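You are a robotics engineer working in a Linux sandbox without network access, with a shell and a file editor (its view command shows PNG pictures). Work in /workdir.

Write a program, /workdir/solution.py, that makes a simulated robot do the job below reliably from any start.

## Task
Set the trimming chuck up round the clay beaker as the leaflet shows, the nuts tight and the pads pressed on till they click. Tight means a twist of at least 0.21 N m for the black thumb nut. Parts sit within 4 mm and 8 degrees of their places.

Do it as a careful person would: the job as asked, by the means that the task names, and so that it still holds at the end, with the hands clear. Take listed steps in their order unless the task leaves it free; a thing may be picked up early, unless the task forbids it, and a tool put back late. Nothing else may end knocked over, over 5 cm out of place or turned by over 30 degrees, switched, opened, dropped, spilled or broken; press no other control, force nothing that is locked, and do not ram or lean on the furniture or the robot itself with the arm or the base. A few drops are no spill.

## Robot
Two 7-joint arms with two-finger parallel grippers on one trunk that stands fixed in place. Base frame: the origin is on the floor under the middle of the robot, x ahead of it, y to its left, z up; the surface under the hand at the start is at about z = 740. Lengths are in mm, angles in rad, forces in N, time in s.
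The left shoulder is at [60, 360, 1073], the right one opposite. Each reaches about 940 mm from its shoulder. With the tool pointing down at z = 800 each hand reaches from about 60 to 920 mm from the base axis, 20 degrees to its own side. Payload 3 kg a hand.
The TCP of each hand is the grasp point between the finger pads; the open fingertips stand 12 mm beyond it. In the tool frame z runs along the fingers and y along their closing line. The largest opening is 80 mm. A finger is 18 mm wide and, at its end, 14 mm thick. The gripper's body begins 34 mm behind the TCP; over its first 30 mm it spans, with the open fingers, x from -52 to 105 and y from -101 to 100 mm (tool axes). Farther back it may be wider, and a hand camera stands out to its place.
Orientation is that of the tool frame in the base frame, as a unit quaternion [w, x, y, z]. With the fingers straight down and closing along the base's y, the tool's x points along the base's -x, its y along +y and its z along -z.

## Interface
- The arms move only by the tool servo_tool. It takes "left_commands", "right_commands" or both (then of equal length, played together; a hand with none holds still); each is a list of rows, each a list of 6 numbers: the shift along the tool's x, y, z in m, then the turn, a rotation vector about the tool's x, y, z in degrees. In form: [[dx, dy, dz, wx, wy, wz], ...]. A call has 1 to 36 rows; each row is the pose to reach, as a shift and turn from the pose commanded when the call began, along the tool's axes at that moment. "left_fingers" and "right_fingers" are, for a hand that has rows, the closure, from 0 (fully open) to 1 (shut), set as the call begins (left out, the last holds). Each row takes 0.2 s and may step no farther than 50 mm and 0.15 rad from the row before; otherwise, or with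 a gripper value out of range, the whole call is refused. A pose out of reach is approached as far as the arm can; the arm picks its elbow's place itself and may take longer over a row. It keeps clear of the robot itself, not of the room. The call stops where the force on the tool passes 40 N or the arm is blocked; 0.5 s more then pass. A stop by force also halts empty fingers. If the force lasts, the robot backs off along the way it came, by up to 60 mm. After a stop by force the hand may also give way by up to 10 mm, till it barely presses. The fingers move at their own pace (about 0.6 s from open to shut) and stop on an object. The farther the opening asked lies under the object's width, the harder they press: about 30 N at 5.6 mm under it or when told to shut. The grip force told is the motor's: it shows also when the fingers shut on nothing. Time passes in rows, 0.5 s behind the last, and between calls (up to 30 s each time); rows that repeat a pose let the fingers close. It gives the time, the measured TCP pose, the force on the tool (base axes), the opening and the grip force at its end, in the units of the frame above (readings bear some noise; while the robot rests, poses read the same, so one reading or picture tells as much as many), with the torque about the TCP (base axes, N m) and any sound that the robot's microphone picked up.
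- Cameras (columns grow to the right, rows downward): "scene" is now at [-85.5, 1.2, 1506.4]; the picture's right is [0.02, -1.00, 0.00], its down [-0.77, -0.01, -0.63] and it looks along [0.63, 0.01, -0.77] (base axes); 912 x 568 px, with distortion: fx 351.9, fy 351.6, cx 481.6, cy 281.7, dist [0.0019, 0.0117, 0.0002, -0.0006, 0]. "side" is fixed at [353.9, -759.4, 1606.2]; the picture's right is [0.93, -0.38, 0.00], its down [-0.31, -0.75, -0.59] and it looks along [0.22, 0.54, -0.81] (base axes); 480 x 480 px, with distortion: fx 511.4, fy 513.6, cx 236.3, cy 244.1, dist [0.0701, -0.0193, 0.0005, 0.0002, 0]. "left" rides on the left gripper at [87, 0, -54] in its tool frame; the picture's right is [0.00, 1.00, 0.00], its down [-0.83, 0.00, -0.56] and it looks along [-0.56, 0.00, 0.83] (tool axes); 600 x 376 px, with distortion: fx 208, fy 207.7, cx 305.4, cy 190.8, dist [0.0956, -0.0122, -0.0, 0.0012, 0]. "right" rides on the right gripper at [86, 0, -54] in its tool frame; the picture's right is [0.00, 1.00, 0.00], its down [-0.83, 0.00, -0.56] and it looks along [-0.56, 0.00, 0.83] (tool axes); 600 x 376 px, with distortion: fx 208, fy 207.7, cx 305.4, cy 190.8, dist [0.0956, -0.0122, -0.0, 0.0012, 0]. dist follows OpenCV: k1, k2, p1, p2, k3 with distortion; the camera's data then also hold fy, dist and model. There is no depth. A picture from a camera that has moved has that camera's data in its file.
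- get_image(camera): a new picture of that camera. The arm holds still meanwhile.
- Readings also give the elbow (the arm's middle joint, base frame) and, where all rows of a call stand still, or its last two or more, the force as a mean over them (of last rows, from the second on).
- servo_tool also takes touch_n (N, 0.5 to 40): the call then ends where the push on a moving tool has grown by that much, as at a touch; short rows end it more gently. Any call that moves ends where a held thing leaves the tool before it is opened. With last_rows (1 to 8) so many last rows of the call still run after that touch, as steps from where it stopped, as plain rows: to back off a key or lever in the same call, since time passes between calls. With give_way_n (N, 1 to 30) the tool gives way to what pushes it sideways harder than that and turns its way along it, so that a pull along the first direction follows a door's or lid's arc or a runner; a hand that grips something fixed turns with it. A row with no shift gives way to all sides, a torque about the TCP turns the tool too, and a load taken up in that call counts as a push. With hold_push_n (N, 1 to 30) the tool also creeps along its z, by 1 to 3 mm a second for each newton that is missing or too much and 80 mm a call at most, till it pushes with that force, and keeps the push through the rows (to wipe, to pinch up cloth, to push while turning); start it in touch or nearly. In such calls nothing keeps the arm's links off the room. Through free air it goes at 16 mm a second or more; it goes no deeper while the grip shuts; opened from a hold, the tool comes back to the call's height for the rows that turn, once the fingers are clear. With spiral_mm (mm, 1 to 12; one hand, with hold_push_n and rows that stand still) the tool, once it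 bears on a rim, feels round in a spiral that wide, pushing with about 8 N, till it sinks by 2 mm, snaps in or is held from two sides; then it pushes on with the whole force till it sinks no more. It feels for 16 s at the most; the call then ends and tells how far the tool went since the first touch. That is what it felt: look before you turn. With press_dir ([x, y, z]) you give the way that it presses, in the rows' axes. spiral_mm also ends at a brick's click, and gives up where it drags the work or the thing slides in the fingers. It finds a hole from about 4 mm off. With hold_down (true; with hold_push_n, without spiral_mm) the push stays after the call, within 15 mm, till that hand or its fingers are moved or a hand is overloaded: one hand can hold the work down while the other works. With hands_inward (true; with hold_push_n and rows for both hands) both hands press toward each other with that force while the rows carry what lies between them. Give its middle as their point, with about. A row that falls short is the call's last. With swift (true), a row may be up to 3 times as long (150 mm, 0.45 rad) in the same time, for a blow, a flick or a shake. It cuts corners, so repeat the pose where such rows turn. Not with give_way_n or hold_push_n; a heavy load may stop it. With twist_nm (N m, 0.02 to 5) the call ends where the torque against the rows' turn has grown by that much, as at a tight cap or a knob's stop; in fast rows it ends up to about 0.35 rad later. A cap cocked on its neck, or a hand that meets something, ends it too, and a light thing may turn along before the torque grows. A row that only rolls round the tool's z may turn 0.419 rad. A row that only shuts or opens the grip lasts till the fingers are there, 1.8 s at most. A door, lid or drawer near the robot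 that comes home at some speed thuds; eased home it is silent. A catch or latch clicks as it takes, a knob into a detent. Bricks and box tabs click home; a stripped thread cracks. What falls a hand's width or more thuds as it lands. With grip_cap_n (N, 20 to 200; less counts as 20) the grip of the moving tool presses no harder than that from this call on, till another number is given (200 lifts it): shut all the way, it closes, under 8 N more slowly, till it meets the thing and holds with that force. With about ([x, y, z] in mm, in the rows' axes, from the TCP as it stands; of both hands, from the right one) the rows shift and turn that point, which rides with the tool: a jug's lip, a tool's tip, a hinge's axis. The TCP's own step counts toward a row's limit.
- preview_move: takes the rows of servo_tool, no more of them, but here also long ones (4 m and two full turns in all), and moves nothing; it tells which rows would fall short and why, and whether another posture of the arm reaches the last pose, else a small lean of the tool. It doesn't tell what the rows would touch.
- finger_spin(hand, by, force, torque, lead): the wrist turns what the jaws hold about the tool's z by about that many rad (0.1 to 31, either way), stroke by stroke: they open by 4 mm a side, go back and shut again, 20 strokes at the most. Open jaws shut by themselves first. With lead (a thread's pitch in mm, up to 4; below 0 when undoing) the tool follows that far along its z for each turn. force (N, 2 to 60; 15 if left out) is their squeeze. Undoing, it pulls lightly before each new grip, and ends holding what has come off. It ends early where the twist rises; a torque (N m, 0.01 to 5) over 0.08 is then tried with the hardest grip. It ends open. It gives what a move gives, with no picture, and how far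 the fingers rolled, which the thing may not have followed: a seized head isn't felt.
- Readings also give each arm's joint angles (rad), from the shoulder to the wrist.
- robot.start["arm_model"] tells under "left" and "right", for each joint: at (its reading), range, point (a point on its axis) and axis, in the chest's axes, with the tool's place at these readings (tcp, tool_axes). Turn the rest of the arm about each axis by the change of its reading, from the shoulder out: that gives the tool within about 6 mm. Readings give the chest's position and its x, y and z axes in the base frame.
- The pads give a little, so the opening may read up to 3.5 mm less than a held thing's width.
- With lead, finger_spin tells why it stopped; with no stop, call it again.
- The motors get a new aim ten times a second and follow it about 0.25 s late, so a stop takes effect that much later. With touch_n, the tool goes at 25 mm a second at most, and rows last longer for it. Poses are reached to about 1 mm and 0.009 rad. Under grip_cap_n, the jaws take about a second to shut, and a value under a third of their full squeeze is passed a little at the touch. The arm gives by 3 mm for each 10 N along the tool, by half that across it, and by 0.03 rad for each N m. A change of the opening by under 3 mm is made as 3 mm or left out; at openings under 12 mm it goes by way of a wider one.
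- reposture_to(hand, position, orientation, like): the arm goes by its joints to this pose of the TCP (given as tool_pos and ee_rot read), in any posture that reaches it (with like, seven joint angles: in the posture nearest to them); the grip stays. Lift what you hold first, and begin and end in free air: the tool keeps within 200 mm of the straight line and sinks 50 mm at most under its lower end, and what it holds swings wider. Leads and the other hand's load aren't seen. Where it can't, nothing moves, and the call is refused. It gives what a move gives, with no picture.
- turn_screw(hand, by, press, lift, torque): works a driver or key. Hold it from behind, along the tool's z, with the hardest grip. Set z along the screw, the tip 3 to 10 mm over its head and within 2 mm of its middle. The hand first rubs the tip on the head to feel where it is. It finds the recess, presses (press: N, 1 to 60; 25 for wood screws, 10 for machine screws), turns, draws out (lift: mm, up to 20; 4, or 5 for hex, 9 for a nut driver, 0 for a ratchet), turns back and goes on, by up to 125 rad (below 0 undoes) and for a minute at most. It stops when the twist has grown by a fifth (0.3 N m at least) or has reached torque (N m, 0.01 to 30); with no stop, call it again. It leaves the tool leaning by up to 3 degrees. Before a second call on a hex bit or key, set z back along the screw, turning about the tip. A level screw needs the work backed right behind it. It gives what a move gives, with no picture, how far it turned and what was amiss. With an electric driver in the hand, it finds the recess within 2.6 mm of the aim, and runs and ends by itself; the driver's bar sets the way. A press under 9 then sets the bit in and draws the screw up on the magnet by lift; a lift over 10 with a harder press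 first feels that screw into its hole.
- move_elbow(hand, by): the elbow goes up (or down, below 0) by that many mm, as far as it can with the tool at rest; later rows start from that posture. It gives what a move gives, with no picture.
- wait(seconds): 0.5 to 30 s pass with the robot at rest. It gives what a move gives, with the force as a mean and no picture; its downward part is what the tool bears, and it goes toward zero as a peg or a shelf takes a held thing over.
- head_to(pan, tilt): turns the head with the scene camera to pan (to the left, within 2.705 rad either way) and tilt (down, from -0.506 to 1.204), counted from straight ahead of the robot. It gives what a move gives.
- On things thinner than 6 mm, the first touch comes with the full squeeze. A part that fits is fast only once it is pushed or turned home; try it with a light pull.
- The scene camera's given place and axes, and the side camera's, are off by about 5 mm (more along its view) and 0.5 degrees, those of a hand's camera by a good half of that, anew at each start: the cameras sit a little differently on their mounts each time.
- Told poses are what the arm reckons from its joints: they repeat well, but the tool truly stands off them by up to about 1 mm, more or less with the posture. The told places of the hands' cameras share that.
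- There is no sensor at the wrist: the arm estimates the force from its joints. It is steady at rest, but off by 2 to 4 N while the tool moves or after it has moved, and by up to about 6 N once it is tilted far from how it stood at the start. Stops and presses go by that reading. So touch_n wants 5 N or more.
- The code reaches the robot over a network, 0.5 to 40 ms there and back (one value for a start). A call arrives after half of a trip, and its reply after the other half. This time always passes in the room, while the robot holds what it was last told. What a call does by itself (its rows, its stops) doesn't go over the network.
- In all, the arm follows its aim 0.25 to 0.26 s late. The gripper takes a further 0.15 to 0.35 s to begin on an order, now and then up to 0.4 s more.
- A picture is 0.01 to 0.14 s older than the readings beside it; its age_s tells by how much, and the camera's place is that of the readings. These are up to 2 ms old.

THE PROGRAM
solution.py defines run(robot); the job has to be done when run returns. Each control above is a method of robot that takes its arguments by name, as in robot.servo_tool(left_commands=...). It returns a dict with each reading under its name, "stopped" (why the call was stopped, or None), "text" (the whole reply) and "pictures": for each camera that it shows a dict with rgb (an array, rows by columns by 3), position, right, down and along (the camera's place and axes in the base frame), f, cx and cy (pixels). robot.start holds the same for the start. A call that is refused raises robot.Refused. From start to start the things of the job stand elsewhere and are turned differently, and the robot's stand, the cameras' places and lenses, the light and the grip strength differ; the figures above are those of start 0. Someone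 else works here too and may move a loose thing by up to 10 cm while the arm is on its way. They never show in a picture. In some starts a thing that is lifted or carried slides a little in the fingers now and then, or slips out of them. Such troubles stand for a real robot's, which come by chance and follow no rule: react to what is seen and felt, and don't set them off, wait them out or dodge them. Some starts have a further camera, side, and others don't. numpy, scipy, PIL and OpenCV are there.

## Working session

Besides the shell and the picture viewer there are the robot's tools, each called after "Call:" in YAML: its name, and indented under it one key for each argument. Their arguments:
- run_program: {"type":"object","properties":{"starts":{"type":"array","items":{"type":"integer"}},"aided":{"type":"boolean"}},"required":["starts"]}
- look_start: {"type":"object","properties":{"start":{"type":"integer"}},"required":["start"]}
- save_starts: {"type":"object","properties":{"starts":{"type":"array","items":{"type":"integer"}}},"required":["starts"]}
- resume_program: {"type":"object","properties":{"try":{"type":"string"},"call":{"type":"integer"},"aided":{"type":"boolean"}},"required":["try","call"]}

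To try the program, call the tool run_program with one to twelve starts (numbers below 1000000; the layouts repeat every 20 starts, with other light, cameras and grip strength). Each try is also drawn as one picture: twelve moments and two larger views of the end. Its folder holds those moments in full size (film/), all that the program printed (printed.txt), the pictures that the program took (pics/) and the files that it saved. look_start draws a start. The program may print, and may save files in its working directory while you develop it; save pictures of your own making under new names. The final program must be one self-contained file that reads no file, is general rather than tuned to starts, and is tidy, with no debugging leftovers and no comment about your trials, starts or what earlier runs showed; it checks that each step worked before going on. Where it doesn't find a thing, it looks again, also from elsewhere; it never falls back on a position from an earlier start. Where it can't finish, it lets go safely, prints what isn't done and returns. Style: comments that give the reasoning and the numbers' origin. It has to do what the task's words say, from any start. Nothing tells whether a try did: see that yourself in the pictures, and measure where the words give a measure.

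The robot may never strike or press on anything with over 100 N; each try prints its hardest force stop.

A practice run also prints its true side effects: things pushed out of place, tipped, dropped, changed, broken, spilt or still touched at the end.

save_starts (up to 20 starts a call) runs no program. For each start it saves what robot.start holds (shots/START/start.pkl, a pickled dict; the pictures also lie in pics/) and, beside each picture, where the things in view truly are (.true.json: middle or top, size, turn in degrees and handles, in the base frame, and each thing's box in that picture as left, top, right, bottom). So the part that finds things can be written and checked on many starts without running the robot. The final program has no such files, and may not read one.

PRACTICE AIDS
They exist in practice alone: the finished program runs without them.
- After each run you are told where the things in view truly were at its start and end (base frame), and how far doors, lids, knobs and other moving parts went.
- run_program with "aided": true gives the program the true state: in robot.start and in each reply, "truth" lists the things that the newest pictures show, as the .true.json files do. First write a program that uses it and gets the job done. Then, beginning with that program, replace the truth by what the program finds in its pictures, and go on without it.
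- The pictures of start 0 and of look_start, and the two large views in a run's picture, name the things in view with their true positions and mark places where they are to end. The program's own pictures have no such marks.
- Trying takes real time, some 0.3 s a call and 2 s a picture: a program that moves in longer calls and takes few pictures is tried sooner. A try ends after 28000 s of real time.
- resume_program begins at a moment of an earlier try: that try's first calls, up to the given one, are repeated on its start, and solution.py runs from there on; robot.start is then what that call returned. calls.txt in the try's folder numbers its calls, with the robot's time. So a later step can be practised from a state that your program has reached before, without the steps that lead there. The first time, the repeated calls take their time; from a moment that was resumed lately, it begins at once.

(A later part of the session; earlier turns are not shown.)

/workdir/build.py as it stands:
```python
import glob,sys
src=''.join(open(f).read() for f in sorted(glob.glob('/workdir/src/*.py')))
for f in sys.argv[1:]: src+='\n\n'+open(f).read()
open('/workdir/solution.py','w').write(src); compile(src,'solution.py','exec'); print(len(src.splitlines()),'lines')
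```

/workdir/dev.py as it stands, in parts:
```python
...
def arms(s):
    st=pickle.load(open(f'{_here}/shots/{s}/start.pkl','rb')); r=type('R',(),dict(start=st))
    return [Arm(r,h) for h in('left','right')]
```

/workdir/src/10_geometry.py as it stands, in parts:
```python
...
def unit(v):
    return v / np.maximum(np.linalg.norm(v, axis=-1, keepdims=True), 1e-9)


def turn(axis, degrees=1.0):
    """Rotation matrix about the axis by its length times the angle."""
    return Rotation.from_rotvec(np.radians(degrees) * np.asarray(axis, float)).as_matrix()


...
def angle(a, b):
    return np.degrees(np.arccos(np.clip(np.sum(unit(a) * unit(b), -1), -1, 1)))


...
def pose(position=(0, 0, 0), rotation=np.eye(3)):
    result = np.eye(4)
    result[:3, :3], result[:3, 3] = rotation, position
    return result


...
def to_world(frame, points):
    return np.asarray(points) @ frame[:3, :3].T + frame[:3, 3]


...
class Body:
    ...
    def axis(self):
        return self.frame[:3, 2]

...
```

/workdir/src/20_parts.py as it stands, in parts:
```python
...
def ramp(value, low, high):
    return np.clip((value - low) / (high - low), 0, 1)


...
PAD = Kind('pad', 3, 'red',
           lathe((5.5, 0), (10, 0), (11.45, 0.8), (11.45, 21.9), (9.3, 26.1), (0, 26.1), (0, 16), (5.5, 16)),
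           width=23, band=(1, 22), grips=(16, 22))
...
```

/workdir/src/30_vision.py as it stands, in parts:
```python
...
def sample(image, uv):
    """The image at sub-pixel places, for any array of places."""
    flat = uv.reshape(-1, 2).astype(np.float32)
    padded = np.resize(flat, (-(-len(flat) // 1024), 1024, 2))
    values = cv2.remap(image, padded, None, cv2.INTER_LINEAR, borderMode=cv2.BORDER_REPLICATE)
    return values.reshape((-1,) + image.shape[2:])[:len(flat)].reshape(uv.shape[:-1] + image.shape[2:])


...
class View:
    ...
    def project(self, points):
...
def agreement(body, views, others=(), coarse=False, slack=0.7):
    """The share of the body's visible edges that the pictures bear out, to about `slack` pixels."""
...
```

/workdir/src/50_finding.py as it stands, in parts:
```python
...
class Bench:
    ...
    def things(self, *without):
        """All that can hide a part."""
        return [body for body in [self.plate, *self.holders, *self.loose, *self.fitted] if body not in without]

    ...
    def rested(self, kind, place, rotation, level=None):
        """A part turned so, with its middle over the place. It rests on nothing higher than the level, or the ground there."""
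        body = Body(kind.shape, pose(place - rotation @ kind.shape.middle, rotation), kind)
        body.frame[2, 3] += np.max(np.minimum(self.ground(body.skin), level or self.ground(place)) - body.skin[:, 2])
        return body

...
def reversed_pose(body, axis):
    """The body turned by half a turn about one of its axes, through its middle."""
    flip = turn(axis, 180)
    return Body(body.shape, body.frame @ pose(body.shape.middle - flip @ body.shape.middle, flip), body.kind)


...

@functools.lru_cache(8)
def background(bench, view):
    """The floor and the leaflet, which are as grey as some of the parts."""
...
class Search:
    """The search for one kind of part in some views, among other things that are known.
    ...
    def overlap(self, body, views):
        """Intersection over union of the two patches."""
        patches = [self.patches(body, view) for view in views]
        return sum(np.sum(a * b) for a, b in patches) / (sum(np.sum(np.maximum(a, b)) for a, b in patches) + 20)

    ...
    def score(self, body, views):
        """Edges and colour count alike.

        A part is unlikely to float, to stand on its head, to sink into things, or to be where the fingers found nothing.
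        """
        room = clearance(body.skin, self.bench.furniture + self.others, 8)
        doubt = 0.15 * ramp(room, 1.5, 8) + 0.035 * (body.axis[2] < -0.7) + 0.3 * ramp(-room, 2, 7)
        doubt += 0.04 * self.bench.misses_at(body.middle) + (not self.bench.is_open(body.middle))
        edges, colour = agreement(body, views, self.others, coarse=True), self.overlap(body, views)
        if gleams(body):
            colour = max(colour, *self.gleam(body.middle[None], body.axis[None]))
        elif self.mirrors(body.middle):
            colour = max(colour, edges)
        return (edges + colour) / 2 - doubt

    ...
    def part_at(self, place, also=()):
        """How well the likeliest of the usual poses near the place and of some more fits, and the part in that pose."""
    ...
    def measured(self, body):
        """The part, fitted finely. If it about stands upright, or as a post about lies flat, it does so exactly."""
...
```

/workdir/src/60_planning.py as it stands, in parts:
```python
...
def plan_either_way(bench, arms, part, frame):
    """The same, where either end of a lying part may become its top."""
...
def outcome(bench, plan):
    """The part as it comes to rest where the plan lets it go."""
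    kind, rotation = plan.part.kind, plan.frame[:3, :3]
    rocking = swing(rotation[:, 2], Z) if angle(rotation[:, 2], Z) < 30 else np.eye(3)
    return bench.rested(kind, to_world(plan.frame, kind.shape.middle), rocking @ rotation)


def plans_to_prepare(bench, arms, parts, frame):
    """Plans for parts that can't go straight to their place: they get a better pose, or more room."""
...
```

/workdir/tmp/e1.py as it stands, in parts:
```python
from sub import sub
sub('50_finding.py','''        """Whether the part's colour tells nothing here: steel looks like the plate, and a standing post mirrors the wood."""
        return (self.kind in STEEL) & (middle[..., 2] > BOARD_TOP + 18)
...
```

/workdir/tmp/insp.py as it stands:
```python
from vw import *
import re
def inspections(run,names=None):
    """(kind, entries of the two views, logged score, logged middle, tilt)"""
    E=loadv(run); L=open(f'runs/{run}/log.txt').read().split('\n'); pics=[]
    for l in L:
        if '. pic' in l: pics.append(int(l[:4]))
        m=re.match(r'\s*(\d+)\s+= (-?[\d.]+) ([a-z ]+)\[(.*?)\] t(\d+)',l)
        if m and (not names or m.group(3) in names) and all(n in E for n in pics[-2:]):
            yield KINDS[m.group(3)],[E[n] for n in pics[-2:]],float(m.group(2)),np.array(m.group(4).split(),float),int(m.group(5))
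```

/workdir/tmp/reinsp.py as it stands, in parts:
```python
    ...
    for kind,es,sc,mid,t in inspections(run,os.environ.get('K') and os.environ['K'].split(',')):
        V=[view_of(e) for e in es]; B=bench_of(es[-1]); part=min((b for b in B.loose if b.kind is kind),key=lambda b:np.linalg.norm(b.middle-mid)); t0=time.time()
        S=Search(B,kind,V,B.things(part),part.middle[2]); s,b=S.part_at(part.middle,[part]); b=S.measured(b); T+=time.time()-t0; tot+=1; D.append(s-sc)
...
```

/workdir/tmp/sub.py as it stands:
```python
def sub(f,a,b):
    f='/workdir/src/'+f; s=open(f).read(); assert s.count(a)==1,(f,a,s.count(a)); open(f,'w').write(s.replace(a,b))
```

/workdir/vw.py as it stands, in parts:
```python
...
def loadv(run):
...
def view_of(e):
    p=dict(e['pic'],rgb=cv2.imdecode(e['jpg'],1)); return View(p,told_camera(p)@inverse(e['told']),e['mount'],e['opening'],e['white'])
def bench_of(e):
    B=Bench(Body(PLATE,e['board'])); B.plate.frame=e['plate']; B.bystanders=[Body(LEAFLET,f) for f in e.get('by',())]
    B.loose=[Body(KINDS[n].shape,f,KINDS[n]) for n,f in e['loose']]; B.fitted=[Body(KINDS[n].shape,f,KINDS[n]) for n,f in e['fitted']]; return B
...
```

View /workdir/tmp/pd.png

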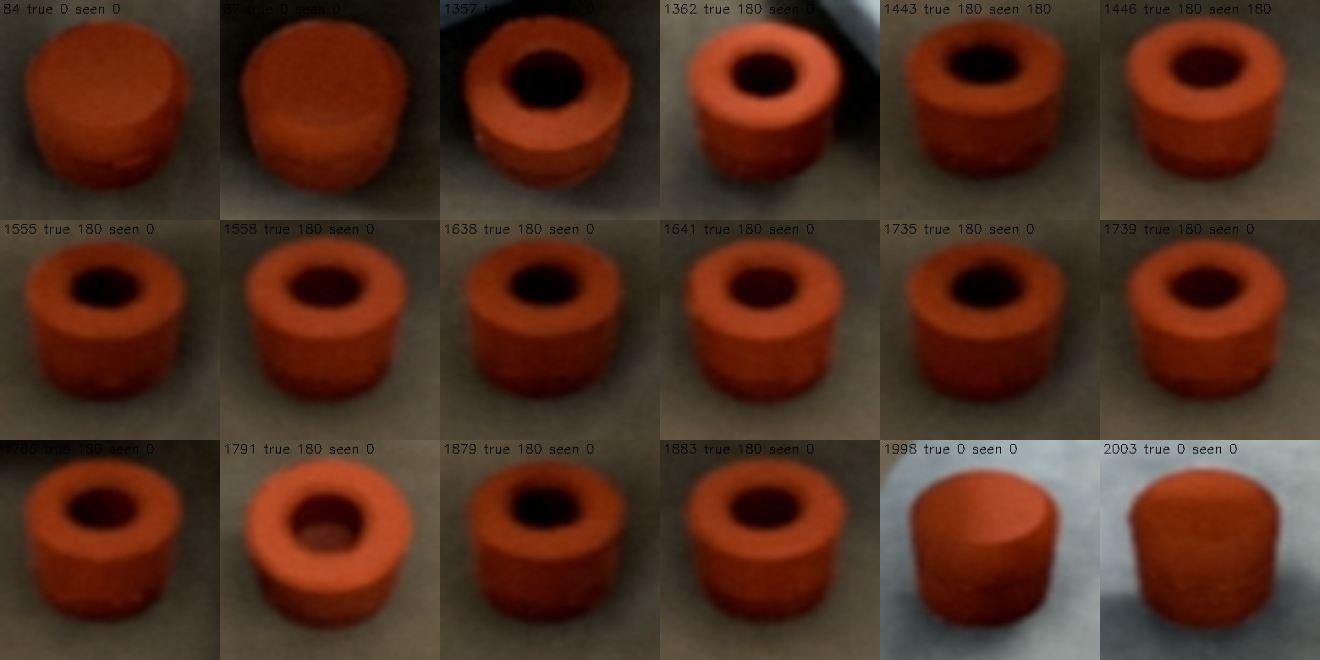

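```bash
cd /workdir && cat > tmp/e2.py <<'E'
from sub import sub
sub('50_finding.py','''@functools.lru_cache(8)
def background(''','''def wrong_end_shows(pad, view):
    """From 0 to 1. A pad's outline is alike both ways round, but its bore gives under two thirds of its rim's light."""
    toward = pad.axis @ unit(view.eye - pad.middle)
    rings = [radius * np.array([X, Y, -X, -Y]) + (toward > 0) * pad.shape.high[2] * Z for radius in (2, 8)]
    middle, rim = np.median(sample(view.rgb[..., 0], view.project(to_world(pad.frame, rings))), 1) + 1
    return abs(ramp(middle / rim, 0.65, 0.85) - (toward > 0)) * ramp(abs(toward), 0.25, 0.45)


@functools.lru_cache(8)
def background(''')
sub('50_finding.py','''        A part is unlikely to float, to stand on its head, to sink into things, or to be where the fingers found nothing.
''','''        A part is unlikely to float, to stand on its head, to sink into things, or to be where the fingers found nothing.
        What shows right at a known part of the same kind is likely that part.
''')
sub('50_finding.py','''        edges, colour = agreement(body, views, self.others, coarse=True), self.overlap(body, views)
''','''        doubt += 0.3 * any(other.kind is self.kind and np.linalg.norm(other.middle - body.middle) < 0.6 * self.kind.width
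                           for other in self.others)
        doubt += 0.06 * sum(wrong_end_shows(body, view) for view in views if self.kind is PAD)
        edges, colour = agreement(body, views, self.others, coarse=True), self.overlap(body, views)
''')
E
./py tmp/e2.py && cat > tmp/pd2.py <<'E'
from insp import *
for run in sum((sorted(glob.glob(f'runs/{p}*')) for p in sys.argv[1:]),[]):
    run=run[5:]
    for kind,es,sc,mid,t in inspections(run,['pad']):
        V=[view_of(e) for e in es]; B=bench_of(es[-1]); c=[b for b in B.loose if b.kind is kind]
        if not c: continue
        part=min(c,key=lambda b:np.linalg.norm(b.middle-mid))
        S=Search(B,kind,V,B.things(part),part.middle[2]); s,b=S.part_at(part.middle,[part]); b=S.measured(b)
        tr=[x['tilt'] for e in es for x in e['truth'] or [] if 'pad' in x['name'] and np.linalg.norm(x['centre']-mid)<12]
        w=[round(wrong_end_shows(b,v),2) for v in V]; tt=angle(b.axis,Z)
        if t>5 or tt>5 or max(w)>0 or abs(s-sc)>0.05: print(run[-8:],es[-1]['n'],f'{sc:.2f}>{s:.2f} t{t}>{tt:.0f}',tr[:1],w,[round(wrong_end_shows(reversed_pose(b,X),v),2) for v in V],'turned' if b.axis@part.axis<0 else '')
E
time ./py tmp/pd2.py 035 032 034
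```

```text
start165 1260 0.82>0.82 t91>91 [90] [np.float64(0.0), np.float64(0.0)] [np.float64(0.0), np.float64(0.55)] 
start165 1472 0.15>0.12 t0>31 [] [np.float64(0.0), np.float64(0.0)] [np.float64(0.46), np.float64(1.0)] 
start165 1566 0.80>0.80 t89>89 [88] [np.float64(0.0), np.float64(0.0)] [np.float64(0.6), np.float64(1.0)] 
start169 121 0.15>0.15 t1>11 [] [np.float64(0.0), np.float64(0.1)] [np.float64(1.0), np.float64(0.9)] 
start200 169 0.80>0.80 t92>92 [] [np.float64(0.0), np.float64(0.0)] [np.float64(0.0), np.float64(1.0)] 
start200 1362 0.74>0.68 t0>180 [180] [np.float64(0.0), np.float64(0.0)] [np.float64(1.0), np.float64(1.0)] turned
start200 1446 0.76>0.76 t180>180 [180] [np.float64(0.0), np.float64(0.0)] [np.float64(1.0), np.float64(1.0)] turned
start200 1496 0.79>0.79 t90>90 [] [np.float64(0.0), np.float64(0.0)] [np.float64(0.0), np.float64(1.0)] turned
start200 1558 0.75>0.75 t0>180 [180] [np.float64(0.0), np.float64(0.0)] [np.float64(1.0), np.float64(1.0)] 
start200 1641 0.75>0.75 t0>179 [180] [np.float64(0.0), np.float64(0.0)] [np.float64(1.0), np.float64(1.0)] turned
start200 1739 0.76>0.76 t0>179 [180] [np.float64(0.0), np.float64(0.0)] [np.float64(1.0), np.float64(1.0)] turned
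start200 1791 0.76>0.72 t0>179 [180] [np.float64(0.0), np.float64(0.0)] [np.float64(1.0), np.float64(1.0)] turned
start200 1883 0.76>0.75 t0>180 [180] [np.float64(0.0), np.float64(0.0)] [np.float64(1.0), np.float64(1.0)] turned
start200 1966 0.76>0.74 t90>86 [90] [np.float64(0.0), np.float64(0.0)] [np.float64(0.0), np.float64(1.0)] 
start202 1457 0.13>0.13 t0>84 [] [np.float64(0.0), np.float64(0.0)] [np.float64(0.0), np.float64(0.0)] 
start202 1493 0.79>0.79 t88>88 [] [np.float64(0.0), np.float64(0.0)] [np.float64(1.0), np.float64(0.0)] 
start202 1559 0.80>0.78 t89>89 [] [np.float64(0.0), np.float64(0.28)] [np.float64(0.0), np.float64(0.0)] 
start207 176 0.81>0.81 t92>92 [] [np.float64(0.0), np.float64(0.0)] [np.float64(0.05), np.float64(1.0)] turned
start215 1245 0.74>0.73 t0>180 [] [np.float64(0.0), np.float64(0.0)] [np.float64(1.0), np.float64(1.0)] turned
start215 1334 0.80>0.77 t0>179 [] [np.float64(0.0), np.float64(0.0)] [np.float64(1.0), np.float64(1.0)] turned
start215 1512 0.78>0.76 t0>180 [] [np.float64(0.0), np.float64(0.0)] [np.float64(1.0), np.float64(1.0)] turned
start215 1597 0.79>0.75 t91>91 [] [np.float64(0.0), np.float64(0.68)] [np.float64(1.0), np.float64(0.06)] turned
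start218 2146 0.79>0.79 t91>91 [] [np.float64(0.0), np.float64(0.0)] [np.float64(1.0), np.float64(0.0)] 
start160 165 0.81>0.81 t91>91 [] [np.float64(0.0), np.float64(0.0)] [np.float64(0.0), np.float64(1.0)] 
start160 1085 0.15>0.09 t0>11 [] [np.float64(0.75), np.float64(0.0)] [np.float64(0.25), np.float64(1.0)] 
start160 1121 0.79>0.79 t91>91 [] [np.float64(0.0), np.float64(0.0)] [np.float64(1.0), np.float64(0.0)] 
start161 1231 0.76>0.76 t88>88 [] [np.float64(0.0), np.float64(0.0)] [np.float64(0.0), np.float64(0.74)] 
start166 1483 -0.26>-0.26 t177>86 [87] [np.float64(0.0), np.float64(0.0)] [np.float64(0.1), np.float64(0.88)] turned
start166 1505 0.37>0.37 t165>20 [87] [np.float64(0.0), np.float64(0.0)] [np.float64(1.0), np.float64(1.0)] turned
start166 1535 0.29>0.29 t95>0 [] [np.float64(0.0), np.float64(0.0)] [np.float64(1.0), np.float64(1.0)] turned
start166 1557 0.38>0.38 t17>17 [87] [np.float64(0.0), np.float64(0.0)] [np.float64(1.0), np.float64(1.0)] 
start166 1662 0.34>0.34 t15>15 [87] [np.float64(0.0), np.float64(0.0)] [np.float64(1.0), np.float64(1.0)] 
start166 1728 0.32>0.32 t87>90 [] [np.float64(0.0), np.float64(0.0)] [np.float64(1.0), np.float64(0.0)] 
start166 1758 0.30>0.30 t93>16 [] [np.float64(0.0), np.float64(0.0)] [np.float64(1.0), np.float64(1.0)] 
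start166 1782 0.26>0.26 t91>85 [] [np.float64(0.0), np.float64(0.0)] [np.float64(0.15), np.float64(0.0)] turned
start166 1818 0.30>0.30 t89>93 [] [np.float64(0.0), np.float64(0.0)] [np.float64(0.0), np.float64(0.0)] turned
start166 1860 0.26>0.27 t96>83 [] [np.float64(0.0), np.float64(0.0)] [np.float64(0.0), np.float64(1.0)] 
start166 1883 0.29>0.29 t88>0 [] [np.float64(0.0), np.float64(0.0)] [np.float64(1.0), np.float64(1.0)] 
start168 194 0.79>0.79 t93>93 [] [np.float64(0.0), np.float64(0.0)] [np.float64(0.0), np.float64(0.93)] 
start171 828 0.80>0.80 t91>91 [90] [np.float64(0.0), np.float64(0.0)] [np.float64(0.92), np.float64(0.72)] 
start172 1762 0.64>0.60 t0>179 [] [np.float64(0.0), np.float64(0.0)] [np.float64(1.0), np.float64(1.0)] turned
start172 1794 0.78>0.78 t180>180 [] [np.float64(0.0), np.float64(0.0)] [np.float64(1.0), np.float64(1.0)] turned
start172 1989 0.80>0.80 t90>90 [] [np.float64(0.0), np.float64(0.0)] [np.float64(0.0), np.float64(1.0)] 
_start87 168 0.83>0.83 t91>91 [] [np.float64(0.01), np.float64(0.0)] [np.float64(0.12), np.float64(1.0)] turned
start183 1175 0.79>0.79 t91>91 [] [np.float64(0.06), np.float64(0.0)] [np.float64(0.21), np.float64(1.0)] 
start188 189 0.83>0.83 t91>91 [] [np.float64(0.0), np.float64(0.0)] [np.float64(0.0), np.float64(0.99)] 
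real	1m40.775s
user	1m30.097s
sys	0m2.828s
```

```bash
cd /workdir && cat src/60_planning.py | cut -c1-170
```

```text
# ----------------------------------------------------------------------------
# Choosing grips. Everything on the bench stands on it, so a hand that is clear in some pose
# can also come straight down to that pose: only the end poses need checking.
# ----------------------------------------------------------------------------

# The arm takes the part with the tool at `pick` and the fingers opened so wide, and brings it to `frame`.
Plan = collections.namedtuple('Plan', 'cost arm part pick opening frame')
RELEASE = 8  # the fingers open this much wider than a part to let it go
UPRIGHT = np.eye(3)


def on_side(part):
    """The rotation of a round part that lies, or of a jaw that stands on end."""
    return turn(Y, 105 if part.kind is CONE else 90)


def finger_tip_depth(pitch):
    """How far the pads' lowest corner (12 mm ahead of the TCP, 9 mm aside) lies under the TCP."""
    return 12 * np.cos(np.radians(pitch)) + 9 * abs(np.sin(np.radians(pitch)))


def reach_cost(arm, tool, obstacles):
    """What speaks against this tool pose for the arm and the hand's body; infinite if it can't be."""
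    joints = arm.posture(tool)
    # A hand that leans far may reach a pose, and yet not the one over it from which it has to come.
    if joints is None or angle(tool[:3, 2], -Z) > 35 and arm.posture(shifted(tool, 90 * Z)) is None:
        return np.inf
    _, points, axes = arm.chain(joints)
    # The wrist and the forearm lie within 60 mm of these points.
    wrist = np.vstack([points[4] + np.outer((-50, 0, 50), axes[5]), steps(points[4], points[3], 80)])
    room = min(clearance(wrist, obstacles, 75) - 60, clearance(to_world(tool, HAND_SKIN), obstacles))
    slack = np.minimum(joints - arm.model['range'][:, 0], arm.model['range'][:, 1] - joints).min()
    straight = ramp(-joints[3], -1.2, -0.85) + ramp(-joints[5], -0.4, -0.18)
    cost = 2 * straight + abs(joints[2]) + abs(joints[4]) / 3 + 2 * ramp(-slack, -0.5, -0.15)
    across = ramp(-arm.sign * tool[1, 3], 0, 400)  # toward the other arm, which waits on its own side
    return np.inf if room < 4 else cost + 2 * across + 2 * ramp(-room, -12, -4)


def finger_room(tool, opening, obstacles):
    return clearance(to_world(tool, finger_skin(round(opening))), obstacles)


def width_of(part, tool):
    """Its length if the fingers close along its axis, else its width."""
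    return part.shape.high[2] if abs(part.axis @ tool[:3, 1]) > 0.7 else part.kind.width


def grips(bench, part, pitches, skews=(np.eye(4),), by_faces=False):
    """Ways to hold the part, in groups that differ only in the side from which the hand comes."""
    kind, frame, tilt = part.kind, part.frame, angle(part.axis, Z)
    if kind is JAW:
        centres, sides = [(x, 0, kind.grips[0]) for x in (0, 15, -15, 28, -28)], (0, 180)
        by_faces = abs(frame[2, 1]) > 0.7  # from its narrow side it is stood on end, and can then be laid flat
    else:
        # The sides include those from which a lying part can be held, or one that stands close by the rack.
        frame = pose(frame[:3, 3], swing(Z, part.axis) @ turn(Z, 90 + heading(part.axis if tilt > 5 else bench.board[:3, 0])))
        centres, sides = [(0, 0, height) for height in kind.grips], (0, 180) if by_faces else range(0, 360, 15)
    if by_faces:
        frame = frame @ pose(kind.shape.middle, turn(X, -90 * np.sign(frame[2, 1]))) @ pose((kind.width / 2 - kind.band[1]) * Z)
    choices = [((pitch / 17) ** 2 + 0.6 * rank, centre, pitch) for rank, centre in enumerate(centres) for pitch in pitches]
    for cost, centre, pitch in sorted(choices):
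        group = []
        for side, skew in itertools.product(sides, skews):
            tool = frame @ pose(centre + (finger_tip_depth(pitch) - 12) * Z, attitude(side, pitch)) @ skew
            lean = angle(tool[:3, 2], -Z)
            if lean > 62 or abs(tool[2, 1]) > 0.45:
                continue
            tips = to_world(tool, finger_skin(round(width_of(part, tool) + 10)))
            tool[2, 3] += max(0, 1.2 - np.min(tips[:, 2] - np.minimum(bench.ground(tips), part.middle[2] + 6)))
            line = to_local(tool, to_world(frame, np.linspace(*[(*centre[:2], end) for end in kind.band], 50)))
            held = np.mean((np.abs(line[:, 0]) < 9) & (line[:, 2] > -7) & (line[:, 2] < 12)) * np.ptp(kind.band)
            if held > min(4.5, 0.55 * np.ptp(kind.band)):
                group.append((lean / 40 + 2 * (1 - min(held / min(10, np.ptp(kind.band)), 1)), tool))
        yield cost, group


def best_picks(bench, arm, part, group, least_room=1.0):
    """The two cheapest tool poses of the group that the arm can take, as (cost, tool, opening)."""
    obstacles, near = bench.obstacles(), bench.things(part) + bench.bystanders + bench.furniture[1:]
    if part.kind is WASHER:
        near = [body for body in near if body.shape is not PEG or np.linalg.norm(body.middle - part.middle) > 20]
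    picks = []
    for cost, tool in group:
        x, y, z = to_local(tool, part.skin).T
        span = np.max(2 * np.abs(y), where=(np.abs(x) < 11) & (z < 12), initial=width_of(part, tool))  # more if askew
        rooms = [(finger_room(tool, span + spare, near), spare) for spare in (12, 6)]
        # The pads may land up to a millimetre off, on a neighbour as on the part itself.
        room, spare = max(rooms, key=lambda pair: min(pair[0], pair[1] / 2))
        if room > least_room:
            cost += 2 * ramp(-min(room, spare / 2), -5, -1) + reach_cost(arm, tool, obstacles) + 2 * bench.misses_with(tool)
            picks.append((cost, tool, min(span + spare, FULL_OPENING)))
    return sorted([pick for pick in picks if pick[0] < np.inf], key=lambda pick: pick[0])[:2]


def placing_cost(bench, arm, part, pick, frame, fall):
    """What speaks against bringing the part to this pose. It may be let go up to `fall` above it."""
    tool, obstacles = frame @ inverse(part.frame) @ pick, bench.obstacles(part)
    for height in np.arange(1, fall + 1.1, 2):
        room = finger_room(shifted(tool, height * Z), width_of(part, pick) + RELEASE, obstacles)
        if room > 1:
            twist = abs(arm.bearing(tool)[0] - arm.bearing(pick)[0])
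            return height / 3 + ramp(-room, -4, -1) + twist / 200 + reach_cost(arm, tool, obstacles)
    return np.inf


def turned_frames(frame, step):
    return [frame @ pose(rotation=turn(Z, yaw)) for yaw in range(0, 360, step)]


def plan_fitting(bench, arms, part, frame):
    """The best plan that takes the part straight to its place, or None."""
    kind, best = part.kind, None
    steepest, fall = {POST: 50, PAD: 45, NUT: 40}.get(kind, 30), 0 if kind in (PAD, NUT) else 6
    frames = [frame] if kind is JAW else turned_frames(frame, 15)
    for base, group in grips(bench, part, range(-steepest, steepest + 1, 5)):
        if best and base + 1.5 > best.cost:
            break
        for arm in arms:
            for cost, pick, opening in best_picks(bench, arm, part, group):
                for end in frames if not best or base + cost < best.cost else ():
                    total = base + cost + placing_cost(bench, arm, part, pick, end, fall)
                    if total < (best.cost if best else np.inf):
                        best = Plan(total, arm, part, pick, opening, end)
    return best


def plan_either_way(bench, arms, part, frame):
    """The same, where either end of a lying part may become its top."""
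    plan = plan_fitting(bench, arms, part, frame)
    if plan is None and part.either_way and angle(part.axis, Z) > 55:
        part.frame = reversed_pose(part, X).frame
        plan = plan_fitting(bench, arms, part, frame)
    return plan


def free_spots(bench, part, shunned):
    """A few level places with room round them, away from the shunned things; roomy ones in easy reach first."""
    def room(spot):
        to_plate = np.linalg.norm((spot - bench.plate.middle)[:2]) - 120 if spot[2] < BOARD_TOP + 1 else np.inf
        return min(clearance(spot[None] + 8 * Z, bench.things(part, bench.plate), 90), to_plate)

    def ranked(spots):
        spots = [spot for spot in spots if room(spot) > max(part.shape.radius + 14, 32)
                 and clearance(spot[None], shunned, 130) >= 130 and not bench.misses_at(spot, 70)]
        return sorted(spots, key=lambda spot: np.hypot(spot[0] - 520, spot[1] / 2)
                      + np.linalg.norm(spot - part.middle) / 4 - 2 * room(spot))

    spots = ranked(to_world(bench.board, (x, y, 0)) for x in range(-145, 110, 40) for y in range(-320, 321, 40))[:6]
    if part.kind in (CONE, WASHER, NUT, PAD, SPINNER) and not shunned:  # at the plate's rim the hand can lean far
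        spots += ranked(to_world(bench.plate.frame @ station, (-95, 0, SEAT)) for station in STATIONS)
    return spots


def hand_up(part, pick, rotation):
    """The part's rotation, with a round part spun about its axis till the hand that holds it so is uppermost."""
    reach = (pick[:3, 2] - pick[:3, 0] / 100) @ part.frame[:3, :3]  # along the axis, the camera's side decides
    return rotation if part.kind is JAW else rotation @ turn(Z, heading(-rotation[2]) - heading(reach))


def plans_to_lay_down(bench, arm, part, pick, opening, rotation, spots):
    """Plans that put the part, held so, on one of the spots with this rotation, and turned as suits the arm."""
    rotation = hand_up(part, pick, rotation)
    # The fingertips may reach under a part on its side. It then drops the last bit, and can't roll off between them.
    tips, skin = (to_local(part.frame, points) @ rotation[2] for points in (to_world(pick, finger_skin(30)), part.skin))
    fall = np.clip(skin.min() - tips.min() + 0.5, 0, 12 if abs(rotation[2, 2]) < 0.5 else 0)
    for spot in spots:
        frames = [shifted(bench.rested(part.kind, spot, turn(Z, yaw) @ rotation).frame, fall * Z) for yaw in range(0, 360, 30)]
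        costs = [placing_cost(bench, arm, part, pick, frame, 0) for frame in frames]
        yield from (Plan(costs[i], arm, part, pick, opening, frames[i]) for i in np.argsort(costs)[:4] if costs[i] < 5)


def plans_to_shift(bench, arms, part, rotation, shunned=(), least_room=1.0, **manner):
    """Plans that take the part up and put it on a free spot with this rotation."""
    spots = free_spots(bench, part, shunned)
    picks = [(base + cost, arm, pick, opening) for base, group in grips(bench, part, range(-140, 141, 10), **manner)
             for arm in arms for cost, pick, opening in best_picks(bench, arm, part, group, least_room)]

    def ease(pick):
        """The turn of the part is best shared evenly between the leans at both ends."""
        cost, _, tool, _ = pick
        reaches = tool[:3, 2], hand_up(part, tool, rotation) @ part.frame[:3, :3].T @ tool[:3, 2]
        return sum(angle(reach, -Z) ** 2 for reach in reaches) / 17 ** 2 + cost / 2

    for _, arm, pick, opening in sorted(picks, key=ease)[:8]:
        yield from plans_to_lay_down(bench, arm, part, pick, opening, rotation, spots)


def plans_to_stand(bench, arms, part, shunned=()):
    """The same for standing it up. If the hand can't lean that far, a squat part rocks the last bit by itself."""
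    for tilt in (0, 12, 24) if part.kind in (CONE, NUT, SPINNER) else (0, 12) if part.kind is PAD else (0,):
        yield from plans_to_shift(bench, arms, part, turn(Y, tilt), shunned)


def outcome(bench, plan):
    """The part as it comes to rest where the plan lets it go."""
    kind, rotation = plan.part.kind, plan.frame[:3, :3]
    rocking = swing(rotation[:, 2], Z) if angle(rotation[:, 2], Z) < 30 else np.eye(3)
    return bench.rested(kind, to_world(plan.frame, kind.shape.middle), rocking @ rotation)


def plans_to_prepare(bench, arms, parts, frame):
    """Plans for parts that can't go straight to their place: they get a better pose, or more room."""
    def leads_on(plan, onward):
        before, plan.part.frame = plan.part.frame, outcome(bench, plan).frame
        found = onward(plan.part)
        plan.part.frame = before
        return found

    def fits(part):
        return plan_either_way(bench, arms, part, frame) is not None

    def fits_or_stands(part):
        return fits(part) or any(plans_to_stand(bench, arms, part))

    for part in parts:
        plans = plans_to_shift(bench, arms, part, on_side(part)) if part.kind is POST else plans_to_stand(bench, arms, part)
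        yield from (plan for plan in itertools.islice(plans, 8) if leads_on(plan, fits))
    for part in parts:
        neighbours = sorted((body for body in bench.loose if body is not part and body.kind not in (POST, WASHER)),
                            key=lambda body: np.linalg.norm(body.middle - part.middle) - body.shape.radius)
        for other in neighbours:
            if part.distance(other.middle[None])[0] < min(55 + 1.5 * other.shape.radius, 125):
                yield from plans_to_stand(bench, arms, other, shunned=[part])
    for part in parts:
        if angle(part.axis, Z) > 50:
            yield from plans_to_stand(bench, arms, part) if part.kind is not POST else ()
            plans = itertools.islice(plans_to_shift(bench, arms, part, on_side(part)), 12)
            yield from (plan for plan in plans if leads_on(plan, fits_or_stands))
    # Last, to bring a part into the open as it is, the fingers may take it by its ends, sit askew or brush a neighbour.
    aside = [pose(shift * X) for shift in (7, -7)] + [pose(rotation=turn(X, roll)) for roll in (15, -15)]
    askew = [pose(rotation=turn(Z, yaw)) for yaw in (20, -20, 40, -40)]
    for manner, part in itertools.product(({}, {'skews': aside}, {'skews': askew}, {'least_room': -1.5}), parts):
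        for by_faces in [False] * bool(manner) + [True] * (part.kind in (POST, PAD, SPINNER)):
            yield from plans_to_shift(bench, arms, part, part.frame[:3, :3], by_faces=by_faces, **manner)


def nut_grip(foot, yaw, pitch):
    """The pads, 19 mm long, cover the nut's rim both where its thread begins and where it ends."""
    return pose(foot + (NUT.grips[0] + 3 + finger_tip_depth(pitch) - 12) * Z, attitude(yaw, pitch))


def plan_strokes(bench, arms, nut, foot):
    """An arm, a pitch, and the yaws from and to which it can turn the nut about its stud; or None."""
    obstacles, best = bench.obstacles(nut), (-np.inf, None)
    for pitch, arm in itertools.product(sorted(range(-30, 31, 5), key=abs), arms):
        if best[0] > 140 - 2 * abs(pitch) and pitch:
            break
        yaws = arm.easy_yaw(foot) + np.arange(160, -161, -10)  # clockwise is toward lower yaws
        costs = np.array([reach_cost(arm, nut_grip(foot, yaw, pitch), obstacles) for yaw in yaws])
        for first, last in itertools.combinations(range(len(yaws)), 2):
            worth = 10 * (last - first) - 2 * abs(pitch) - 15 * costs[first:last + 1].max() - abs(first + last - 32) / 9
            if 4 <= last - first <= 16 and worth > best[0]:
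                best = worth, (arm, pitch, yaws[first], yaws[last])
    return best[1]


def plan_push(bench, arms, point):
    """An arm, and the tool pose in which its shut fingertips stand on the point."""
    choices = []
    for arm, yaw, pitch in itertools.product(arms, range(0, 360, 30), (0, 10, -10)):
        tool = pose(point, attitude(yaw, pitch)) @ pose(-12 * Z)
        way = np.linalg.norm(arm.tool[:3, 3] - point) / 200 + abs(arm.bearing(tool)[0] - arm.bearing(arm.tool)[0]) / 200
        choices.append((reach_cost(arm, tool, bench.obstacles()) + abs(pitch) / 3 + way, arm, tool))
    return min(choices, key=lambda choice: choice[0])[1:]


def plan_looks(bench, arms, part):
    """Two arms and tool poses from which the part is seen closely, plainly and from different sides, if in reach."""
    others, obstacles = bench.things(part), bench.obstacles()
    points = part.skin[::7]
    choices = []
    for arm, yaw, ahead in itertools.product(arms, range(0, 360, 30), (0, 50, 100, -40)):
        for height in (40, 65, 90, 120):
            tool = pose(part.middle + (height + part.shape.radius) * Z, attitude(yaw)) @ pose(ahead * X)
            eye = to_world(tool, arm.mount[:3, 3])
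            cost = np.linalg.norm(eye - part.middle) / 40 + angle(part.middle - eye, tool[:3, :3] @ arm.mount[:3, 2]) / 15
            choices.append((cost + abs(arm.bearing(tool)[0] - arm.easy_yaw(tool[:3, 3])) / 100, arm, tool, eye))

    @functools.cache
    def hindrance(index):
        _, arm, tool, eye = choices[index]
        if clearance(to_world(tool, arm.skin(FULL_OPENING)), obstacles) < 15:
            return np.inf
        return reach_cost(arm, tool, obstacles) + 8 * hidden(eye, points, others).mean() + 4 * bench.misses_with(tool)

    def cheapest(extra):
        best = np.inf, None
        for cost, index in sorted((choice[0] + extra(choice), index) for index, choice in enumerate(choices)):
            if cost < best[0]:
                best = min(best, (cost + hindrance(index), index), key=lambda pair: pair[0])
        return None if best[1] is None else choices[best[1]]

    if not (first := cheapest(lambda choice: 0)):
        return ()
    side = (first[3] - part.middle) * (1, 1, 0)
    second = cheapest(lambda choice: abs(angle((choice[3] - part.middle) * (1, 1, 0), side) - 90) / 12
                      + 3 * (choice[1] is not first[1]))
    return first[1:3], second[1:3]
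```

```bash
cd /workdir && cat > tmp/pd3.py <<'E'
from insp import *
def chain(run,n,goal,at=None):
    E=loadv(run); e=E[max(k for k in E if k<=n)]; B=bench_of(e); A=arms(0)
    pads=[b for b in B.loose if b.kind is PAD]; print(run,n,[ (p.middle.round(),round(angle(p.axis,Z))) for p in pads])
    p=min(pads,key=lambda b:np.linalg.norm(b.middle[:2]-at))
    for q in pads:
        if q is not p: B.loose.remove(q)
    p.frame=B.rested(PAD,np.array([*at,765.]),turn(Y,180)).frame; fr=pose(goal)
    for i in range(6):
        t0=time.time(); pl=plan_either_way(B,A,p,fr)
        if pl: print('  fits',round(pl.cost,1)); return
        pl=next(plans_to_prepare(B,A,[p],fr),None)
        if not pl: print('  none'); return
        o=outcome(B,pl); print('  ',pl.part.kind.name,pl.arm.side,'->',o.middle.round(),round(angle(o.axis,Z)),f'{time.time()-t0:.0f}s'); pl.part.frame=o.frame
chain('035_start200',1530,(547,-37,837),(504,123))
chain('035_start200',1362,(545,-110,837),(445,-144))
chain('035_start200',1791,(547,-37,837),(514,73))
chain('035_start215',1245,(656,-74,837),(665,-252))
chain('035_start215',1512,(595,-38,837),(507,127))
E
time ./py tmp/pd3.py
```

```text
035_start200 1530 [(array([503., 123., 765.]), 180)]
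   pad right -> [ 610. -159.  793.] 90 103s
   pad right -> [470. -72. 795.] 0 10s
  fits 0.9
035_start200 1362 [(array([ 396., -473.,  751.]), 92), (array([ 444., -144.,  767.]), 2)]
   pad left -> [615.   6. 793.] 90 22s
   pad right -> [471. -73. 795.] 0 12s
  fits 0.6
035_start200 1791 [(array([515.,  73., 767.]), 1)]
   pad left -> [616.   7. 793.] 90 35s
   pad right -> [472. -72. 795.] 0 15s
  fits 0.6
035_start215 1245 [(array([ 541., -459.,  753.]), 0), (array([ 502., -242.,  765.]), 0), (array([ 665., -252.,  767.]), 2)]
   pad right -> [470.  85. 763.] 90 21s
   pad left -> [663.   7. 795.] 0 10s
  fits 0.4
035_start215 1512 [(array([ 541., -459.,  753.]), 0), (array([510., 125., 765.]), 0)]
   pad left -> [664.   8. 793.] 90 40s
   pad right -> [521. -73. 795.] 0 16s
  fits 0.3
real	4m50.677s
user	4m43.053s
sys	0m0.376s
```

```bash
cd /workdir && sed -i 's/part=min((b for b in B.loose if b.kind is kind),key=lambda b:np.linalg.norm(b.middle-mid)); t0=time.time()/part=min((b for b in B.loose if b.kind is kind),key=lambda b:np.linalg.norm(b.middle-mid),default=None); t0=time.time()\n        if not part: continue/' tmp/reinsp.py && time ./py tmp/reinsp.py 034; ./py build.py && ./py tmp/unused.py; awk 'length>130' solution.py
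```

```text
242 inspections 0.7s each, mean change 0.000
2196 lines
contains default never given margin
set()
130 ['            trials = [mount[:3, :3] @ (a, b, 0) for a in np.arange(-4, 4.1) for b in np.arange(-6, 6.1)]', '            mount = shifted(mount, max(trials, key=finger_match))', '    def is_open(self, points):', '    return ~bench.is_open(view.on_level(TABLE_TOP)) | view.cover(bench.bystanders[-1:])', '        doubt += 0.04 * self.bench.misses_at(body.middle) + (not self.bench.is_open(body.middle))', '    def trials(self, low, high, ruled_out):', '        for trial in Search(bench, kind, views, bench.things(), level).trials(low, high, ruled_out):', '            best = max(best, trial, key=lambda pair: pair[0])']
real	2m59.997s
user	2m51.701s
sys	0m3.574s
```

```bash
cd /workdir && time ./py t_find.py 0 7 17 8 2>&1 | tail -20; git diff --stat 2>/dev/null; diff -r keep/src17 src
```

```text
0 22s  jaw 88,88,87, pad 80,73,75, spi 76, mat 82, con 74, bea 67, nut 64,77,64, [('pad', 91)]
7 28s  jaw 85,81,80, pad 78,78,62, spi 74, mat 81, con 73, bea 74, nut 73,67,59, [('pad', 89)]
17 31s  jaw 88,76,83, pad 78,74,79, spi 76, mat 79, con 58, bea 76, nut 76,58,53, [('nut', 49), ('nut', 99)]
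8 22s  jaw 88,90,82, pad 74,77,69, spi 76, mat 83, con 76, bea 72, nut 69,67,73, [('pad', 88)]
diff -r keep/src17/50_finding.py src/50_finding.py
233a234,241
> def wrong_end_shows(pad, view):
>     """From 0 to 1. A pad's outline is alike both ways round, but its bore gives under two thirds of its rim's light."""
>     toward = pad.axis @ unit(view.eye - pad.middle)
>     rings = [radius * np.array([X, Y, -X, -Y]) + (toward > 0) * pad.shape.high[2] * Z for radius in (2, 8)]
>     middle, rim = np.median(sample(view.rgb[..., 0], view.project(to_world(pad.frame, rings))), 1) + 1
>     return abs(ramp(middle / rim, 0.65, 0.85) - (toward > 0)) * ramp(abs(toward), 0.25, 0.45)
> 
> 
258,259c266,267
<         """Whether the part's colour tells nothing here: steel looks like the plate, and a standing post mirrors the wood."""
<         return (self.kind in STEEL) & (middle[..., 2] > BOARD_TOP + 18)
---
>         """Whether the part's colour tells nothing here: steel and clay look like the plate; a standing post mirrors the wood."""
>         return self.bench.ground(middle) > PLATE_TOP if self.kind is BEAKER else self.kind in STEEL and middle[2] > BOARD_TOP + 18
336a345
>         What shows right at a known part of the same kind is likely that part.
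340a350,352
>         doubt += 0.3 * any(other.kind is self.kind and np.linalg.norm(other.middle - body.middle) < 0.6 * self.kind.width
>                            for other in self.others)
>         doubt += 0.06 * sum(wrong_end_shows(body, view) for view in views if self.kind is PAD)
real	1m56.558s
user	1m46.143s
sys	0m0.679s
```

```bash
cd /workdir && cp -r src keep/src18 && cp solution.py keep/solution18.py && grep -n -E "pickle|truth|log\.txt|open\(" solution.py | grep -v is_open; head -40 solution.py
```

```text
"""Sets the trimming chuck up round the clay beaker, in the leaflet's order.

Every part is found by fitting its shape to the hand cameras' pictures. It is then gripped as the room round it allows,
measured again in the fingers, felt home under a light push and checked in a picture. The nuts are turned till the wrist
gives, and the pads are pressed till they click. After a slip, or when a part has been moved, the bench is searched anew.
"""

import collections
import functools
import itertools

import cv2
import numpy as np
from scipy import linalg, ndimage, spatial, stats
from scipy.spatial.transform import Rotation

# ----------------------------------------------------------------------------
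# Geometry. Lengths are in mm, angles in degrees; a pose is a 4 x 4 matrix.
# ----------------------------------------------------------------------------

X, Y, Z = np.eye(3)


def unit(v):
    return v / np.maximum(np.linalg.norm(v, axis=-1, keepdims=True), 1e-9)


def turn(axis, degrees=1.0):
    """Rotation matrix about the axis by its length times the angle."""
    return Rotation.from_rotvec(np.radians(degrees) * np.asarray(axis, float)).as_matrix()


def turn_vector(matrix):
    return np.degrees(Rotation.from_matrix(matrix).as_rotvec())


def angle(a, b):
    return np.degrees(np.arccos(np.clip(np.sum(unit(a) * unit(b), -1), -1, 1)))
```

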